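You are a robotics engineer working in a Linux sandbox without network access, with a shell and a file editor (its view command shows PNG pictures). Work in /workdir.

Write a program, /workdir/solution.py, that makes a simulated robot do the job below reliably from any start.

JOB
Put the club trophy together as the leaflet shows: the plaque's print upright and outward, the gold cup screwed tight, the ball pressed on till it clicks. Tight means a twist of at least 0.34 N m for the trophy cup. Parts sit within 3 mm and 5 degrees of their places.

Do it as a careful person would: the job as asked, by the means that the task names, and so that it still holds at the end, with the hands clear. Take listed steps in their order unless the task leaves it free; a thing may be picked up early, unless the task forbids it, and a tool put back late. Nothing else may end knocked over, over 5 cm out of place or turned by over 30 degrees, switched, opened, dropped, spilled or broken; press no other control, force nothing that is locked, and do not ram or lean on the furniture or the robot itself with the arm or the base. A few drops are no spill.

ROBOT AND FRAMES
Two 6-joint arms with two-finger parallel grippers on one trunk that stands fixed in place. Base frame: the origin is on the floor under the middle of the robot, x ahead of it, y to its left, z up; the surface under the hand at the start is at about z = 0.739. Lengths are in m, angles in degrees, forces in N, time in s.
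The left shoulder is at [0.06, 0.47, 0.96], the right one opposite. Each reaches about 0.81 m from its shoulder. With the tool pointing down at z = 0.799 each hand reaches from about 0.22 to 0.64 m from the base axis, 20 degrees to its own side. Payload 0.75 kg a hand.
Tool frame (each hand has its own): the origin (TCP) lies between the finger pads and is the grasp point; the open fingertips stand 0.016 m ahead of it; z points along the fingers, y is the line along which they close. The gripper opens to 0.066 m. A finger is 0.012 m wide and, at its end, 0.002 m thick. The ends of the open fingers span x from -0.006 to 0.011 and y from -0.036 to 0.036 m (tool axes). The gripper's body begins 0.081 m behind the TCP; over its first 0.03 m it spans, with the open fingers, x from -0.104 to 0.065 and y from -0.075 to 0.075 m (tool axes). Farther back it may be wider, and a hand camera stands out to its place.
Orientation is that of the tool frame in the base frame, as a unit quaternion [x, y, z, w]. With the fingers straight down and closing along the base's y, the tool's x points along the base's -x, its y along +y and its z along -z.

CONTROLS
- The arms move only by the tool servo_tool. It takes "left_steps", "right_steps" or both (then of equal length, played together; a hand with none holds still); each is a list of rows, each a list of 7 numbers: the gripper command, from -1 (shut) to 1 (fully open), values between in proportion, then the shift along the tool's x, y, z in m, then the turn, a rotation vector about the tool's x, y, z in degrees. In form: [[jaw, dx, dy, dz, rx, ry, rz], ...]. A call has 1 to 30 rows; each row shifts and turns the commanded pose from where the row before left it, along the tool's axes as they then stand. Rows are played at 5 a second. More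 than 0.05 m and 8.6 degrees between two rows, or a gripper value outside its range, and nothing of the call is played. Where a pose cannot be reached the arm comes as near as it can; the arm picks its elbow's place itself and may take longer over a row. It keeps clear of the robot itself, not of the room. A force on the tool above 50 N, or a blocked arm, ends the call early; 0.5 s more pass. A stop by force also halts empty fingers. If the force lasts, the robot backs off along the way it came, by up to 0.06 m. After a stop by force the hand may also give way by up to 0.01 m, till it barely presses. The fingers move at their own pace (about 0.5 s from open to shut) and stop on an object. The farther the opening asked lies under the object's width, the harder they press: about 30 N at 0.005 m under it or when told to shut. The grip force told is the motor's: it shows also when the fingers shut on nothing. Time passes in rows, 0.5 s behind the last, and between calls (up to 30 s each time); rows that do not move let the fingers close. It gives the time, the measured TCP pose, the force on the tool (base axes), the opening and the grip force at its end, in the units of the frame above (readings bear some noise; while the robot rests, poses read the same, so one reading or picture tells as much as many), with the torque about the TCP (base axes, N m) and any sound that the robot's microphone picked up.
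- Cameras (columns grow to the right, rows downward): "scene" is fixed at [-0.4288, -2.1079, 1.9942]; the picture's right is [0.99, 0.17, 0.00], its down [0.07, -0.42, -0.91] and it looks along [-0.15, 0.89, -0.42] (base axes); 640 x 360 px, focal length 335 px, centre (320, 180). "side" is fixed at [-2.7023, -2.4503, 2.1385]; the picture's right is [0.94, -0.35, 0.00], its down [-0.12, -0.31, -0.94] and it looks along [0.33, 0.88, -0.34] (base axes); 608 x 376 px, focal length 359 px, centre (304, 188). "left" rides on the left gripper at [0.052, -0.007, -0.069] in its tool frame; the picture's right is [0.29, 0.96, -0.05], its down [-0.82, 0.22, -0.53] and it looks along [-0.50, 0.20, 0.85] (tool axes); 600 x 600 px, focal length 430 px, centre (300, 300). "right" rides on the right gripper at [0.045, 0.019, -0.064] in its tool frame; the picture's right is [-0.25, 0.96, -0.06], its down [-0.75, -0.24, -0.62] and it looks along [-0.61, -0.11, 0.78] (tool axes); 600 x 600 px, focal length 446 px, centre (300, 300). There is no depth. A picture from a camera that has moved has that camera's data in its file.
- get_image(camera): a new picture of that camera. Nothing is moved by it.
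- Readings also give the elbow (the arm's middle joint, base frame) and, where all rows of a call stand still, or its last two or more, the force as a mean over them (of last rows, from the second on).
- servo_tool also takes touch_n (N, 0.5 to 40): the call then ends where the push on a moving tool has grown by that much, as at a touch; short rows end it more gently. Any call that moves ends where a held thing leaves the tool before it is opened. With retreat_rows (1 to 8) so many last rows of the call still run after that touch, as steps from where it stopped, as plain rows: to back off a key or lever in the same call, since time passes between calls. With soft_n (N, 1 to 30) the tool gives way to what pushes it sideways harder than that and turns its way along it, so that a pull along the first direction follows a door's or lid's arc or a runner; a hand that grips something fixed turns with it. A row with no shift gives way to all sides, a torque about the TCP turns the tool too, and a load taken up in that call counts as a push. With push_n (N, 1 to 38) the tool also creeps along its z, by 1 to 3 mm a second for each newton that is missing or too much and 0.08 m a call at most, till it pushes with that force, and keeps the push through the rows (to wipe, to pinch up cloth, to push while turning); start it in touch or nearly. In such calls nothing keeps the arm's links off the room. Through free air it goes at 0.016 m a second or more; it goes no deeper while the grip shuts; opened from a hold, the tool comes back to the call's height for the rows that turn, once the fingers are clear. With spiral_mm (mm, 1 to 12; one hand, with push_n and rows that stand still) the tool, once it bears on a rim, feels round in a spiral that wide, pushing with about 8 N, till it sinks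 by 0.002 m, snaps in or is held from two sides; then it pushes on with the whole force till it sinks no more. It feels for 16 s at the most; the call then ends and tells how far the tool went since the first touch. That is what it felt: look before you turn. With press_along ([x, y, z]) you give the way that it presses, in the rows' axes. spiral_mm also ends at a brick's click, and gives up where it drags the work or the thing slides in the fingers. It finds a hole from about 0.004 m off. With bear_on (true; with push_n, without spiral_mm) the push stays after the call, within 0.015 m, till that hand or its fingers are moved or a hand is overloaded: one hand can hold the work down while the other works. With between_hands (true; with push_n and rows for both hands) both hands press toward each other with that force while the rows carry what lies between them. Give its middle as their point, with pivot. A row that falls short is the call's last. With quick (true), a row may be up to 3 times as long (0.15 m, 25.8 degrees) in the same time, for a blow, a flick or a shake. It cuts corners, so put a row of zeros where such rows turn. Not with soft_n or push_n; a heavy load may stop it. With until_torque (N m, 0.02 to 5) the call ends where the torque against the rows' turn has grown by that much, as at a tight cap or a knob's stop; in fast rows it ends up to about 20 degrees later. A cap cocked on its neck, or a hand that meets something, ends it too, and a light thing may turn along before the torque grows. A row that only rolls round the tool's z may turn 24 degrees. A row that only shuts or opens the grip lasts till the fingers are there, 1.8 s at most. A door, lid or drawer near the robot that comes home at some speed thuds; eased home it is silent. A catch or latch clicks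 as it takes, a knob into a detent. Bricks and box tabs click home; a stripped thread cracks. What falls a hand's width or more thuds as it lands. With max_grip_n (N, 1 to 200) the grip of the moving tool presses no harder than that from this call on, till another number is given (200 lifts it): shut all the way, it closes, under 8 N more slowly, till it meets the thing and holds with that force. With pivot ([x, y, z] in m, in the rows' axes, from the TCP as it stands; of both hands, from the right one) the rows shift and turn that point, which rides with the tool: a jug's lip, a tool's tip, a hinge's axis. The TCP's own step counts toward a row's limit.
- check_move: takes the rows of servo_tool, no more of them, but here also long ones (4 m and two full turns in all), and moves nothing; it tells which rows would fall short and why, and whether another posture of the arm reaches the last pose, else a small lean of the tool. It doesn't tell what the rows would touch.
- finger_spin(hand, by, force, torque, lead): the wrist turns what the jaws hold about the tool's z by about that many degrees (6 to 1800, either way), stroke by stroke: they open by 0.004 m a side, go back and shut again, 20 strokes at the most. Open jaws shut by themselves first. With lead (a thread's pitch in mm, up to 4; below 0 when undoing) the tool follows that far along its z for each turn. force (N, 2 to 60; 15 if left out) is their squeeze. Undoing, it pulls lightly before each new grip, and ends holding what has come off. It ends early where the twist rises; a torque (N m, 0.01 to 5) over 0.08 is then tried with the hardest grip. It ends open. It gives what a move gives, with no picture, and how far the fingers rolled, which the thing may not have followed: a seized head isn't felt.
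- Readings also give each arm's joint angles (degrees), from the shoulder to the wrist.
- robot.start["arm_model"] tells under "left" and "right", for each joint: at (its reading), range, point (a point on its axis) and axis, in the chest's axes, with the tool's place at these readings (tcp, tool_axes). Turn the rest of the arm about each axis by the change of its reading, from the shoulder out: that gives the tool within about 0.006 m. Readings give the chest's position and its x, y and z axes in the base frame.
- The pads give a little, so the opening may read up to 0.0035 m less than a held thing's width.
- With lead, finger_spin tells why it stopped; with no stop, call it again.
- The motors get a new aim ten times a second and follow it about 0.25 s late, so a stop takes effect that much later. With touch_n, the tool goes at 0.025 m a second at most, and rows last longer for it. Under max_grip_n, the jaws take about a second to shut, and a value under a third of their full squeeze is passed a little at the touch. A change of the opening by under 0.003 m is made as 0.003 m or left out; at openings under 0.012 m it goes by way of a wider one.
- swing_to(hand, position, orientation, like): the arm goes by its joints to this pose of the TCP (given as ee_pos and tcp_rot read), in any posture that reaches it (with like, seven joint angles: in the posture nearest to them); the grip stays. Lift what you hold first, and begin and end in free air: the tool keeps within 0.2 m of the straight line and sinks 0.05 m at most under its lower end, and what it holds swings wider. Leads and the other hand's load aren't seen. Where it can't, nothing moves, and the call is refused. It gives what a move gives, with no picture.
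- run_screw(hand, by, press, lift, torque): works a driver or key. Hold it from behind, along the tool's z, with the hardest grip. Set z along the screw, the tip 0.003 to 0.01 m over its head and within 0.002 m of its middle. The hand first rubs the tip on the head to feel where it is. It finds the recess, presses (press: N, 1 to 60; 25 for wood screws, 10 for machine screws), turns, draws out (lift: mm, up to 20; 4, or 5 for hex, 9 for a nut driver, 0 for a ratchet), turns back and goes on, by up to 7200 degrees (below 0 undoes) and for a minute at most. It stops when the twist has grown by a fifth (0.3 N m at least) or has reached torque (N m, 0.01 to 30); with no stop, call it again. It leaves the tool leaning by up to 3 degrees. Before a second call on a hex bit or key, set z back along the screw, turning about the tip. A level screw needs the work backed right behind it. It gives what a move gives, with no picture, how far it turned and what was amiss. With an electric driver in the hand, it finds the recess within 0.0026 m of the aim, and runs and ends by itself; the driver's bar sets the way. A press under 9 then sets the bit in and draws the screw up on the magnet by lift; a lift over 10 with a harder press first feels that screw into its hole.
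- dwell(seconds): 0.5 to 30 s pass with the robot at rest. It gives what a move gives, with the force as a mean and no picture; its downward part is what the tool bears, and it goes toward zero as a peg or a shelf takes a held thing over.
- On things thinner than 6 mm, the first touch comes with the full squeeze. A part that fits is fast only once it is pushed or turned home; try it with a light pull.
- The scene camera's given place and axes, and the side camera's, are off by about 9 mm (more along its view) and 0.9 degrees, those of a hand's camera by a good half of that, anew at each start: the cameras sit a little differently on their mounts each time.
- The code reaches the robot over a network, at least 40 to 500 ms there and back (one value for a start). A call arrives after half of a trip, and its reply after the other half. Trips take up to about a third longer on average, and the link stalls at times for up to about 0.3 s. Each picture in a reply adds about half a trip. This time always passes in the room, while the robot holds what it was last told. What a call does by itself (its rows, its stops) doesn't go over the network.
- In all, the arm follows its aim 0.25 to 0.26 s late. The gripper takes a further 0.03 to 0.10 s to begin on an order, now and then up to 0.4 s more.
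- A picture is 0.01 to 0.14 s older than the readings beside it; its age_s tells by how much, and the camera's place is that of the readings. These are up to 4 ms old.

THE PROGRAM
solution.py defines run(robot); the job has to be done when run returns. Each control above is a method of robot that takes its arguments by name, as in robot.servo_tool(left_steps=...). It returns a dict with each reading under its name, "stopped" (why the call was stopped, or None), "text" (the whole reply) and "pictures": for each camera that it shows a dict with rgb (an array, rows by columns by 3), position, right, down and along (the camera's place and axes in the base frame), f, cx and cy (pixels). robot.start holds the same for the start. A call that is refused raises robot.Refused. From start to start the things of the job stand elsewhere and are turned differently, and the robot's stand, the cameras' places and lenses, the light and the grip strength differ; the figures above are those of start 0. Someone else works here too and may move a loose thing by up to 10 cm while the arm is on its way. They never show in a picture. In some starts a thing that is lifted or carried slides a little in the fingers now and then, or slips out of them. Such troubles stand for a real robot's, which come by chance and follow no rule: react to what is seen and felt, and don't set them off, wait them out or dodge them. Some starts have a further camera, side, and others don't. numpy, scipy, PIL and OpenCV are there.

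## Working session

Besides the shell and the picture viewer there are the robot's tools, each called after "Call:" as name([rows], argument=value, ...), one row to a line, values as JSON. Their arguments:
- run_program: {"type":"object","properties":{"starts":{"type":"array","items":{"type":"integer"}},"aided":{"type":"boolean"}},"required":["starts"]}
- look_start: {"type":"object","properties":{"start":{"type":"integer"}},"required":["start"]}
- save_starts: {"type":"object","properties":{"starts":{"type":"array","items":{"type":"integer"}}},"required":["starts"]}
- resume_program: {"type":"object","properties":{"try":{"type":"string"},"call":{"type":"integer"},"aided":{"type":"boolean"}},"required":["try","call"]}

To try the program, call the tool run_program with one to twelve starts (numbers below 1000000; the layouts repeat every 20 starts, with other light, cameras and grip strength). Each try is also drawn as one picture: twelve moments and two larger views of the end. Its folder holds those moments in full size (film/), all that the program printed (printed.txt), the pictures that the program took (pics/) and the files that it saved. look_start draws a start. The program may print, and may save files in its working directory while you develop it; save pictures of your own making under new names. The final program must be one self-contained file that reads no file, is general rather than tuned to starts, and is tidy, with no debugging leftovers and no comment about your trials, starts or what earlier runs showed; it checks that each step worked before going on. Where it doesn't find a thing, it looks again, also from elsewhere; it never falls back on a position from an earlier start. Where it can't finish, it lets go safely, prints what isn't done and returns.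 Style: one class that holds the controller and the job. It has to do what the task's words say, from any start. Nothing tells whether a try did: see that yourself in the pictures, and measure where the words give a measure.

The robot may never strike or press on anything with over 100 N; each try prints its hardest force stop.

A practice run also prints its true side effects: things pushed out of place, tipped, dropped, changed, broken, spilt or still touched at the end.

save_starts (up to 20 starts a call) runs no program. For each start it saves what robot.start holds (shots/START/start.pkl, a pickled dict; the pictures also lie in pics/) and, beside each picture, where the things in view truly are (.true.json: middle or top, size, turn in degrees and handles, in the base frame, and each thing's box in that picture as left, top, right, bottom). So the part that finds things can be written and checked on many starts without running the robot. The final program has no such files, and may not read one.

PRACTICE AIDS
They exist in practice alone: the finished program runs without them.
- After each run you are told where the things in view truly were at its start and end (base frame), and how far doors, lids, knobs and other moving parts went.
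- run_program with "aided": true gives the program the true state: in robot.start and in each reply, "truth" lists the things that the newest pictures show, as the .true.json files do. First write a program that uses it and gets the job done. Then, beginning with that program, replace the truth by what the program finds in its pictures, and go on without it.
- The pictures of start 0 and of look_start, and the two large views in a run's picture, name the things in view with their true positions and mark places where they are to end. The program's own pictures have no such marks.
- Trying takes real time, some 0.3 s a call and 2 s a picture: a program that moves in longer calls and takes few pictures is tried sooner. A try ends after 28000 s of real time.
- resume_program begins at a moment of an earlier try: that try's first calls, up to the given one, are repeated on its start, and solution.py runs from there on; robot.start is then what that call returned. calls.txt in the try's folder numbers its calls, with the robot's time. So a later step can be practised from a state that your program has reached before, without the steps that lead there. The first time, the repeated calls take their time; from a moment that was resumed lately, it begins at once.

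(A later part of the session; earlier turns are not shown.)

Call:
run_program(starts=[39,14], aided=true)

```text
start 39: the program crashed; ended at 303 s after 160 calls; force stops 0; side effects: the hand isn't clear of tr plaque; picture: runs/012_start39/film.png
truly, at the start (base frame, m): trophy base middle [0.313, 0.009, 0.803], turned 166.0 degrees; model cue middle [0.422, -0.131, 0.833], turned -86.0 degrees; model cue middle [0.426, -0.189, 0.833], turned -86.0 degrees; trophy column middle [0.405, 0.326, 0.77], turned -55.0 degrees; marble disc middle [0.375, 0.16, 0.744], turned -160.0 degrees; plaque middle [0.294, -0.168, 0.77], turned -86.0 degrees; trophy cup middle [0.257, 0.375, 0.77], turned 114.0 degrees; ball finial middle [0.471, -0.065, 0.758], turned -48.0 degrees; trophy leaflet middle [0.568, 0.291, 0.866], turned -79.0 degrees; wiring chart middle [0.609, -0.141, 0.866], turned 94.0 degrees
truly, at the end (base frame, m): trophy base middle [0.313, 0.009, 0.803], turned 166.0 degrees; model cue middle [0.422, -0.131, 0.833], turned -86.0 degrees; model cue middle [0.426, -0.189, 0.833], turned -86.0 degrees; trophy column middle [0.405, 0.326, 0.77], turned -55.0 degrees; marble disc middle [0.375, 0.16, 0.744], turned -160.0 degrees; plaque middle [0.324, 0.062, 0.807], turned -15.0 degrees; trophy cup middle [0.257, 0.375, 0.77], turned 114.0 degrees; ball finial middle [0.471, -0.065, 0.758], turned -48.0 degrees; trophy leaflet middle [0.568, 0.291, 0.866], turned -79.0 degrees; wiring chart middle [0.609, -0.141, 0.866], turned 94.0 degrees
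Traceback (most recent call last):
  File "solution.py", line 1471, in run
    b.release(p.hand,n,'base');b.look(OTHER[p.hand],'base',n);b.look(p.hand,'base',n);log('FINAL',n,b.rel(n));b.done.append(n)
    ~~~~~~~~~^^^^^^^^^^^^^^^^^
  File "solution.py", line 1448, in f
    try: return getattr(TrophyBuilder,m)(s,*a,**k)
                ~~~~~~~~~~~~~~~~~~~~~~~~^^^^^^^^^^
  File "solution.py", line 1348, in release
    self.glide(hand, self.tool(hand) @ shift(z=-0.05), free=False)
    ~~~~~~~~~~^^^^^^^^^^^^^^^^^^^^^^^^^^^^^^^^^^^^^^^^^^^^^^^^^^^^
  File "solution.py", line 1440, in glide
    super().glide(hand,T,*a,**k);n=s.held(hand)
    ~~~~~~~~~~~~~^^^^^^^^^^^^^^^
  File "solution.py", line 1200, in glide
    raise RuntimeError(f"the {hand} arm can't reach")
RuntimeError: the right arm can't reach

start 14: the program ran to its end; ended at 334 s after 143 calls; force stops 0; side effects: tr tier was dropped, not set down; picture: runs/012_start14/film.png
truly, at the start (base frame, m): trophy base middle [0.362, -0.022, 0.801], turned 15.0 degrees; model cue middle [0.421, -0.255, 0.828], turned -91.0 degrees; model cue middle [0.421, -0.308, 0.828], turned -91.0 degrees; trophy column middle [0.242, 0.314, 0.771], turned 77.0 degrees; marble disc middle [0.424, 0.226, 0.747], turned -100.0 degrees; plaque middle [0.291, -0.276, 0.771], turned -91.0 degrees; trophy cup middle [0.407, 0.096, 0.771], turned 137.0 degrees; ball finial middle [0.379, -0.294, 0.76], turned 24.0 degrees; trophy leaflet middle [0.62, 0.146, 0.868], turned -91.0 degrees; wiring chart middle [0.607, -0.275, 0.868], turned 89.0 degrees
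truly, at the end (base frame, m):
```

```bash
cd /workdir; cut -c1-200 runs/012_start14/log.txt
```

```text
2 == find t 2 cpu 1 size 1.000 table 0.7390
28 look right  bas(0.9 s0.67 d2.3) 
30 look left  bas(0.7 s0.69 d1.9) 
32 look right  bas(0.5 s0.70 d3.3) 
34 look right  bas(0.7 s0.72 d1.4) 
plaque 0.766771807470447 right
36 == pick right plaque t 116 cpu 42 size 0.968 table 0.7409 tilt 10
39 look right  pla(0.7 s0.88 d0.9) 
40  glide [0.2 -0.5 -0.8 | 0.1 -0.1 -0.0] F [0.5, -0.1, 3.0] gap 19.9 
41 look right  pla(0.8 s0.94 d0.2) 
42  settle 1 [-0.7 0.3 -2.2 | -0.3 0.1 -0.0] -> [-0.3 -0.6 0.4 | 0.0 -0.0 0.1]
43  glide [0.3 0.4 1.0 | 0.2 -0.2 -0.0] F [0.8, 0.4, 3.1] gap 19.9 
44  settle 1 [0.6 0.4 -1.9 | -0.3 0.2 0.0] -> [-0.2 0.2 0.3 | -0.1 -0.0 0.0]
46  glide [-0.8 -1.5 -1.2 | -0.3 0.0 0.1] F [-0.9, 1.0, -3.9] gap 2.8 [-134.4 -172.5 38.1 | -0.1 0.6 74.6]
47 look right  pla(0.6 s0.78 d0.6) plaque [-134.3 -173.2 37.7 | -0.8 1.2 74.8]
47 == insert right plaque t 133 cpu 43 size 0.968 table 0.7410
50 look right  pla(0.6 s0.80 d2.5) plaque [-0.9 -1.3 53.3 | 0.0 -1.8 -0.5]
52 look left  bas(0.7 s0.61 d3.4) pla(-0.9 s0.73 d0.0) plaque [-0.7 -1.2 53.1 | 0.0 -1.8 -0.5]
55 look left  bas(0.6 s0.60 d1.7) pla(-0.9 s0.85 d0.0) plaque [-0.7 -1.1 53.2 | 0.0 -1.8 -0.5]
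56  glide [-0.0 -0.3 -0.7 | 0.1 0.0 -0.1] F [-3.3, -4.5, -0.3] gap 2.8 [-0.1 -0.2 39.4 | 0.1 -0.0 -0.1]
63  settle 7 [-0.1 -0.2 2.3 | 0.1 -0.0 -0.1] -> [0.5 0.1 0.5 | 0.0 -0.1 -0.0]
64 look left  bas(0.6 s0.59 d0.5) pla(-0.9 s0.79 d0.0) plaque [0.5 0.1 37.6 | 0.0 -0.1 -0.0]
65  settle 1 [0.5 0.1 0.5 | 0.0 -0.1 -0.0] -> [0.4 0.1 -0.6 | 0.1 -0.2 -0.1]
66  glide [0.3 0.1 3.2 | 0.3 -0.2 0.0] F [-0.6, -1.2, 6.7] gap 2.8 [0.5 0.2 30.4 | 0.2 -0.2 0.0]
67  glide [0.6 1.1 1.2 | 0.4 -0.1 0.2] F [-0.1, -0.2, 2.5] gap 2.8 [1.1 1.3 25.4 | 0.3 -0.2 0.2]
68 look left  bas(0.5 s0.55 d0.2) pla(0.6 s0.70 d1.3) plaque [-0.0 0.8 26.6 | 0.5 1.9 0.3]
69  glide [0.2 0.2 0.2 | 0.2 0.1 -0.1] F [1.7, 1.4, 1.6] gap 2.8 [0.2 0.2 12.7 | 0.2 0.1 -0.1]
70  glide [0.4 1.0 1.7 | 0.2 0.1 -0.1] F [-0.9, 1.3, 3.9] gap 2.8 [0.6 1.0 0.4 | 0.3 0.1 -0.1]
71  glide [0.6 1.3 3.0 | 0.3 -0.0 -0.0] F [-0.3, -0.5, 6.2] gap 2.8 [1.1 1.4 0.0 | 0.3 -0.1 -0.0]
72 look left  bas(0.6 s0.55 d0.1) pla(-0.4 s0.80 d0.0) plaque [0.9 1.4 0.0 | 0.3 -0.1 -0.0]
72 == release right plaque base t 188 cpu 45 size 0.966 table 0.7410
74  glide [0.1 -0.6 -1.2 | 0.0 0.1 -0.3] F [-0.9, 1.0, -3.9] gap 19.6 
75 look left  bas(0.6 s0.58 d0.1) pla(-0.5 s0.80 d0.0) 
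76 look right  bas(0.4 s0.67 d1.2) pla(0.8 s0.90 d8.2) 
FINAL plaque [2.8 0.2 7.3 | -0.0 1.2 0.0]
column 0.03305785123966942 left
79 == pick left column t 209 cpu 46 size 0.966 table 0.7411 tilt 10
83 look left  col(1.0 s0.64 d1.0) 
84  glide [0.3 -0.6 0.3 | -0.2 0.0 -0.6] F [0.8, -0.2, 2.2] gap 54.9 
85 look left  col(1.0 s0.58 d0.3) 
86  settle 1 [0.3 0.6 -3.5 | -0.1 0.0 0.7] -> [0.6 -0.3 0.3 | 0.3 -0.2 -0.4]
87  glide [0.1 0.5 1.0 | -0.1 0.0 0.1] F [1.6, 0.7, 2.3] gap 54.9 
88  settle 1 [-0.0 -0.4 -2.0 | -0.1 -0.0 -0.1] -> [0.7 1.0 -0.1 | 0.0 0.0 0.0]
90  glide [0.4 -0.3 0.2 | -0.2 -0.3 -0.1] F [-0.2, -0.2, -3.2] gap 37.2 [-28.3 363.6 1.6 | -0.4 -0.4 0.0]
91 look left  col(-1.0 s0.43 d0.0) column [-28.3 363.6 1.6 | -0.4 -0.4 0.0]
91 == insert left column t 230 cpu 47 size 0.966 table 0.7413
93 look left  col(1.0 s0.57 d9.6) column [0.9 -0.2 103.7 | -0.8 0.2 0.0]
97 look right  bas(0.7 s0.69 d2.6) pla(0.9 s0.48 d8.1!) col(0.8 s0.71 d1.2) column [0.9 -0.5 103.3 | -0.5 0.3 0.0]
99 look right  bas(0.6 s0.68 d2.1) pla(0.5 s0.76 d3.4) col(0.6 s0.83 d1.1) column [0.2 -1.1 102.9 | -0.5 0.4 0.0]
100  glide [2.1 0.3 3.6 | -0.3 -0.4 0.0] F [1.5, -1.6, 1.0] gap 37.0 [2.4 -0.7 17.7 | -0.4 -0.4 0.0]
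101  settle 1 [0.2 -2.5 6.6 | -0.5 0.2 0.0] -> [0.7 -0.5 0.7 | -0.2 -0.1 -0.1]
102 look right  bas(0.5 s0.63 d0.2) col(0.6 s0.76 d0.1) column [0.8 0.3 11.7 | 0.0 -0.3 0.0]
103  glide [0.4 -0.4 1.8 | -0.0 -0.3 0.1] F [0.1, -0.7, 2.9] gap 37.0 [0.5 -0.6 2.9 | -0.1 -0.3 0.0]
104 look right  bas(0.5 s0.71 d0.2) col(0.6 s0.74 d0.4) column [0.5 -0.4 2.5 | -0.1 -0.3 0.0]
105  glide [0.4 -0.2 2.9 | -0.0 -0.2 0.1] F [-5.3, 7.3, 4.5] gap 37.0 [0.5 -0.4 -0.1 | -0.1 -0.1 0.0]
106  glide [0.4 -0.2 2.9 | 0.0 -0.2 -0.0] F [-3.5, 4.3, 4.0] gap 37.0 [0.5 -0.3 -0.1 | -0.0 -0.2 0.0]
107 look right  bas(0.5 s0.68 d0.1) col(0.5 s0.77 d0.2) column [0.7 -0.4 -0.1 | -0.0 -0.3 0.0]
107 == release left column base t 265 cpu 49 size 0.966 table 0.7403
109  glide [0.9 -0.1 3.8 | -0.2 -0.3 -0.0] F [0.2, -0.6, -4.0] gap 55.2 
110 look right  bas(0.5 s0.66 d0.0) col(0.9 s0.75 d0.2) 
111 look left  bas(0.4 s0.68 d0.8) col(1.0 s0.62 d0.4) 
FINAL column [0.3 -0.2 0.2 | -0.1 0.0 0.0]
disc 0.23305785123966943 left
113 == pick left disc t 281 cpu 49 size 0.966 table 0.7402 tilt 10
116 look left  dis(1.0 s0.88 d0.6) 
117  glide [0.1 0.6 0.3 | 0.2 0.3 0.1] F [0.7, -1.4, 2.8] gap 66.1 
118 look left  dis(1.0 s0.85 d0.3) 
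119  settle 1 [-0.5 0.4 -3.5 | -0.3 -0.0 -0.1] -> [0.1 -1.0 -1.0 | -0.1 0.1 0.2]
120  glide [-1.4 2.1 -0.7 | 0.2 0.3 0.1] F [-0.3, 0.7, 3.0] gap 66.1 
121  settle 1 [-0.6 2.5 -0.2 | -0.4 0.0 0.0] -> [-0.2 0.4 -0.6 | 0.1 -0.0 -0.1]
123  glide [0.1 -0.6 1.0 | -0.1 0.2 0.1] F [0.5, 0.5, -4.3] gap 50.1 [124.0 231.8 -54.2 | -0.4 -0.2 0.0]
124 look left  dis(0.9 s0.63 d4.6) disc [122.1 230.2 -57.7 | -3.4 3.3 0.0]
124 == insert left disc t 299 cpu 50 size 0.966 table 0.7401
  >> 125 servo_tool stopped in row 16 (left hand): the held thing left the tool; the commanded pose is now the measured one ['stopped in row 16 (left hand): the held thing left the tool; the commanded
126 XX insert RuntimeError('the left arm stopped: stopped in row 16 (left hand): the held thing left the tool; the commanded pose is now the measured one')
the left arm stopped: stopped in row 16 (left hand): the held thing left the tool; the commanded pose is now the measured one
126 == release left disc base t 305 cpu 50 size 0.966 table 0.7401
128  glide [-0.3 -0.3 1.3 | -0.1 -0.1 0.1] F [1.0, 1.0, -4.3] gap 65.5 
129 look right  
130 look left  dis(-1.0 s0.06 d0.0) 
FINAL disc [58.4 204.7 10.2 | 4.2 9.9 -0.0]
cup 0.03305785123966942 left
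131 == pick left cup t 314 cpu 51 size 0.966 table 0.7401 tilt 10
134 look left  cup(0.9 s0.77 d0.9) 
135  glide [-0.4 -0.9 0.1 | -0.2 -0.2 -0.2] F [0.6, -1.0, 1.9] gap 65.5 
136 look left  cup(0.9 s0.76 d0.6) 
137  settle 1 [0.9 -0.3 -3.8 | 0.4 0.1 0.1] -> [0.7 -0.5 0.7 | 0.2 0.2 0.1]
138  glide [-0.1 0.1 -0.3 | 0.2 -0.2 -0.3] F [0.8, -1.6, 1.6] gap 65.5 
140  glide [-1.4 1.1 -4.0 | 0.2 0.3 0.1] F [-0.4, -0.8, -4.6] gap 47.6 [73.7 114.5 -71.9 | 0.2 -0.0 0.0]
141 look left  cup(0.9 s0.73 d0.4) cup [73.9 114.7 -71.8 | 0.2 0.0 -0.0]
141 == insert left cup t 331 cpu 51 size 0.966 table 0.7402
  >> 142 servo_tool stopped in row 6 (left hand): the held thing left the tool; the commanded pose is now the measured one ['stopped in row 6 (left hand): the held thing left the tool; the commanded p
143 XX insert RuntimeError('the left arm stopped: stopped in row 6 (left hand): the held thing left the tool; the commanded pose is now the measured one')
the left arm stopped: stopped in row 6 (left hand): the held thing left the tool; the commanded pose is now the measured one
```

```bash
cd /workdir && ls && wc -l src/*.py dev/*.py && cat src/a_geom.py src/b_shapes.py
```

```text
dev
old
pics
runs
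shots
solution.py
src
start0
   95 src/a_geom.py
  145 src/b_shapes.py
  155 src/c_parts.py
  211 src/d_vision.py
   86 src/e_arm.py
  141 src/f_belief.py
  258 src/g_seeing.py
  153 src/h_moving.py
  138 src/i_handling.py
   22 dev/armerr.py
    6 dev/build.py
   63 dev/calib.py
   24 dev/calib_f.py
   16 dev/ds.py
   42 dev/kin.py
   12 dev/mont.py
   63 dev/pm.py
   55 dev/rec.py
   32 dev/replay.py
 1717 total
import copy
import itertools
from types import SimpleNamespace as Record

import cv2
import numpy as np
from numpy.linalg import inv, norm
from scipy.linalg import block_diag
from scipy.spatial import ConvexHull
from scipy.spatial.distance import cdist
from scipy.spatial.transform import Rotation

MM = 1e-3
DEG = np.pi / 180
EX, EY, EZ = np.eye(3)


# ---------------------------------------------------------------- poses
# A pose is a 4 x 4 matrix. Most of these functions also take and give stacks of poses.

def pose(R=np.eye(3), p=(0, 0, 0)):
    T = np.zeros(np.broadcast_shapes(np.shape(R)[:-2], np.shape(p)[:-1]) + (4, 4))
    T[..., :3, :3], T[..., :3, 3], T[..., 3, 3] = R, p, 1
    return T


def shift(x=0.0, y=0.0, z=0.0):
    return pose(p=np.stack(np.broadcast_arrays(x, y, z), -1))


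def turn(axis, a):
    i, j = (axis + 1) % 3, (axis + 2) % 3
    T = np.zeros(np.shape(a) + (4, 4)) + np.eye(4)
    T[..., i, i], T[..., i, j], T[..., j, i], T[..., j, j] = np.cos(a), -np.sin(a), np.sin(a), np.cos(a)
    return T


def about_x(degrees):
    return turn(0, np.radians(degrees))


def about_y(degrees):
    return turn(1, np.radians(degrees))


def about_z(degrees):
    return turn(2, np.radians(degrees))


def scaled(T, factor):
    return pose(T[..., :3, :3], T[..., :3, 3] * factor)


def apply(T, points):
    moved = np.asarray(points) @ np.swapaxes(T[..., :3, :3], -1, -2)
    return moved + (T[..., :3, 3] if np.ndim(points) == 1 else T[..., None, :3, 3])


def unit(v):
    return v / (norm(v, axis=-1, keepdims=True) + 1e-12)


def ramp(x, zero, one):
    return np.clip((x - zero) / (one - zero), 0, 1)


def rot(vector):
    return cv2.Rodrigues(np.array(vector, float))[0]


def rot_between(a, b):
    """The smallest rotation that takes the unit vector a to b."""
    axis = np.cross(a, b)
    return rot(unit(axis) * np.arctan2(norm(axis), a @ b))


def angle(a, b):
    return np.arccos(np.clip(unit(a) @ unit(b), -1, 1))


def nudged(T, step):
    """T shifted by step[:3] and turned about its own origin by step[3:], in its parent's axes. Vectors just add."""
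    return T + step if T.ndim == 1 else pose(rot(step[3:]) @ T[:3, :3], T[:3, 3] + step[:3])


def offset(A, B):
    """The step that nudges B to A."""
    if A.ndim == 1:
        return A - B
    return np.concatenate([A[:3, 3] - B[:3, 3], cv2.Rodrigues(A[:3, :3] @ B[:3, :3].T)[0][:, 0]])


def spread(mm, degrees):
    """The covariance of a pose, from one or three deviations for its place and for its turn."""
    return np.diag(np.r_[np.ones(3) * mm * MM, np.ones(3) * degrees * DEG] ** 2)
# ---------------------------------------------------------------- shapes
# A shape is a list of convex pieces, given in mm. Each piece has samples of its sharp edges
# (point, tangent, two face normals, length, weight), samples of its round walls from which the
# outline follows, spots of known colour, and the corners of its hull.

COLOURS = ("red", "blue", "gold", "mirror", "dark", "pale", "wood", "stone")


def line(a, b, n1, n2, weight=1.0):
    a, b = np.array(a, float), np.array(b, float)
    length = norm(b - a)
    n = int(length / 1.13) + 1
    points = a + (np.arange(n)[:, None] + 0.5) / n * (b - a)
    return np.c_[points, np.tile(np.r_[unit(b - a), n1, n2, length / n, weight], (n, 1))]


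def block(corners, weight=1.0, foot=1.0, spots=(), lines=()):
    """A six-faced solid; corners[i][j][k] lies on the low or high side in x, y and z."""
    c = np.array(corners, float)
    middle = c.mean((0, 1, 2))

    def normal(axis, side):
        f = np.take(c, side, axis)
        n = unit(np.cross(f[1, 1] - f[0, 0], f[1, 0] - f[0, 1]))
        return n * np.sign(n @ (f.mean((0, 1)) - middle))

    edges = list(lines)
    for along, i, j in itertools.product(range(3), (0, 1), (0, 1)):
        u, v = [a for a in range(3) if a != along]
        a, b = np.moveaxis(c, along, 0)[:, i, j]
        edges.append(line(a, b, normal(u, i), normal(v, j), weight * (foot if (v, j) == (2, 0) else 1)))
    return Record(edges=np.vstack(edges), walls=np.zeros((0, 11)), spots=list(spots), hull=c.reshape(8, 3))


def box(xs, ys, zs, **options):
    return block([[[(x, y, z) for z in zs] for y in ys] for x in xs], **options)


def lathe(profile, rings=(), holes=(), spots=(), frame=np.eye(4), weight=1.0):
    """A turned solid. profile: (r, z) from the foot up; rings: (index, weight) of its visible circles;
    holes: (r, z, normal r, normal z) of circles at a bore; spots: (colour, r, z, normal r, normal z)."""
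    p = np.array(profile, float)
    R = frame[:3, :3]
    run = np.diff(p, axis=0)
    normals = np.vstack([(0, -1), unit(run[:, ::-1] * (1, -1)), (0, 1)])

    def around(r, z, n):
        a = np.arange(n) * 2 * np.pi / n
        return np.c_[r * np.cos(a), r * np.sin(a), np.full(n, z)]

    def circle(r, z, n1, n2, w):
        n = 16 * int(r / 3.07 + 2)
        return np.c_[apply(frame, around(r, z, n)), np.cross(EZ, around(1, 0, n)) @ R.T, around(*n1, n) @ R.T,
                     around(*n2, n) @ R.T, np.tile((2 * np.pi * r / n, w), (n, 1))]

    edges = [np.zeros((0, 14))] + [circle(*p[i], normals[i], normals[i + 1], w) for i, w in rings]
    edges += [circle(r, z, (nr, nz), (nr, nz), 1) for r, z, nr, nz in holes]
    walls = []
    for start, step, normal in zip(p, run, normals[1:]):
        length = norm(step)
        n = int(length / 0.83) + 1
        for r, z in start + (np.arange(n)[:, None] + 0.5) / n * step:
            walls.append(np.r_[apply(frame, (0, 0, z)), R[:, 2], r, normal, length / n, weight])
    marks = [(colour, point, normal) for colour, r, z, nr, nz in spots
             for point, normal in zip(apply(frame, around(r, z, 7)), around(nr, nz, 7) @ R.T)]
    hull = apply(frame, np.vstack([around(r, z, 12) for r, z in p]))
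    return Record(edges=np.vstack(edges), walls=np.array(walls), spots=marks, hull=hull)


def directions(n):
    """n directions spread evenly over the sphere."""
    z = 1 - (2 * np.arange(n) + 1) / n
    a = np.arange(n) * np.pi * (3 - 5 ** 0.5)
    return np.c_[np.sqrt(1 - z * z) * np.cos(a), np.sqrt(1 - z * z) * np.sin(a), z]


def globe(radius, colour):
    return Record(edges=np.zeros((0, 14)), walls=np.zeros((0, 11)), hull=radius * directions(60),
                  spots=[(colour, radius * d, d) for d in directions(24)])


def shape(pieces, sphere=0.0, crease=0.6):
    edges, walls = np.vstack([p.edges for p in pieces]), np.vstack([p.walls for p in pieces])
    edges[:, [0, 1, 2, 12]] *= MM
    walls[:, [0, 1, 2, 6, 9]] *= MM
    spots = [(i, *spot) for i, p in enumerate(pieces) for spot in p.spots]
    corners = np.vstack([p.hull for p in pieces]) * MM
    middle, half = (corners.min(0) + corners.max(0)) / 2, np.ptp(corners, axis=0) / 2
    return Record(
        edges=edges, walls=walls, sphere=sphere * MM, crease=crease, corners=corners, middle=middle, half=half,
        radius=norm(corners - middle, axis=1).max(),
        edge_piece=np.repeat(range(len(pieces)), [len(p.edges) for p in pieces]),
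        wall_piece=np.repeat(range(len(pieces)), [len(p.walls) for p in pieces]),
        spot_piece=np.array([s[0] for s in spots], int), spot_colour=np.array([COLOURS.index(s[1]) for s in spots], int),
        spots=np.array([s[2] for s in spots]).reshape(-1, 3) * MM,
        spot_normals=np.array([s[3] for s in spots]).reshape(-1, 3),
        planes=[np.unique(ConvexHull(p.hull * MM).equations.round(6), axis=0) for p in pieces])


def outline(form, eye):
    """All candidate outline samples of a shape seen from eye: points, tangents, lengths, weights, pieces.
    The weight of a sample that faces away is zero."""
    e, w = form.edges, form.walls
    sight = unit(eye - e[:, :3])
    f1, f2 = (sight * e[:, 6:9]).sum(1), (sight * e[:, 9:12]).sum(1)
    crease = np.where(np.minimum(f1, f2) > 0, form.crease, 1.0)
    parts = [(e[:, :3], e[:, 3:6], e[:, 12], e[:, 13] * crease * (np.maximum(f1, f2) > 0.03), form.edge_piece)]
    axis, r, nr, nz = w[:, 3:6], w[:, 6:7], w[:, 7:8], w[:, 8:9]
    height = ((eye - w[:, :3]) * axis).sum(1, keepdims=True)
    out = eye - w[:, :3] - height * axis
    cos = (nr * r - nz * height) / (nr * norm(out, axis=1, keepdims=True) + 1e-9)
    sin = np.sqrt(np.clip(1 - cos * cos, 0, 1))
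    for side in (-1, 1):
        radial = cos * unit(out) + side * sin * np.cross(axis, unit(out))
        parts.append((w[:, :3] + r * radial, nr * axis - nz * radial, w[:, 9] / np.maximum(sin[:, 0], 0.3),
                      w[:, 10] * (sin[:, 0] > 0.1), form.wall_piece))
    if form.sphere:
        a, k = np.arange(160) * np.pi / 80, form.sphere / norm(eye)
        radial = np.c_[np.cos(a), np.sin(a), 0 * a] @ rot_between(EZ, unit(eye)).T
        parts.append((form.sphere * (k * unit(eye) + np.sqrt(max(1 - k * k, 0)) * radial), np.cross(unit(eye), radial),
                      np.full(160, form.sphere * np.pi / 80), np.ones(160), np.zeros(160, int)))
    return [np.concatenate(column) for column in zip(*parts)]


def hidden(form, eye, points, own=None, margin=-0.3 * MM):
    """Which points the shape, grown by margin, hides from eye. A point's own piece does not count."""
    result = np.zeros(len(points), bool)
    rays = points - eye
    for i, planes in enumerate(form.planes):
        start = planes[:, :3] @ eye + planes[:, 3] - margin
        rate = rays @ planes[:, :3].T + 1e-12
        cross = -start / rate
        enter = np.where(rate < 0, cross, 0).max(1)
        leave = np.where(rate > 0, cross, 1).min(1)
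        hit = np.maximum(enter, 0) < np.minimum(leave, 1)
        result |= hit if own is None else hit & (own != i)
    return result


def distance_to(form, points, reach):
    """How far the points lie outside the shape; exact only up to about reach."""
    result = (np.abs(points - form.middle) - form.half).max(-1)
    near = result < reach
    result[near] = np.min([(points[near] @ p[:, :3].T + p[:, 3]).max(1) for p in form.planes], axis=0)
    return result
```

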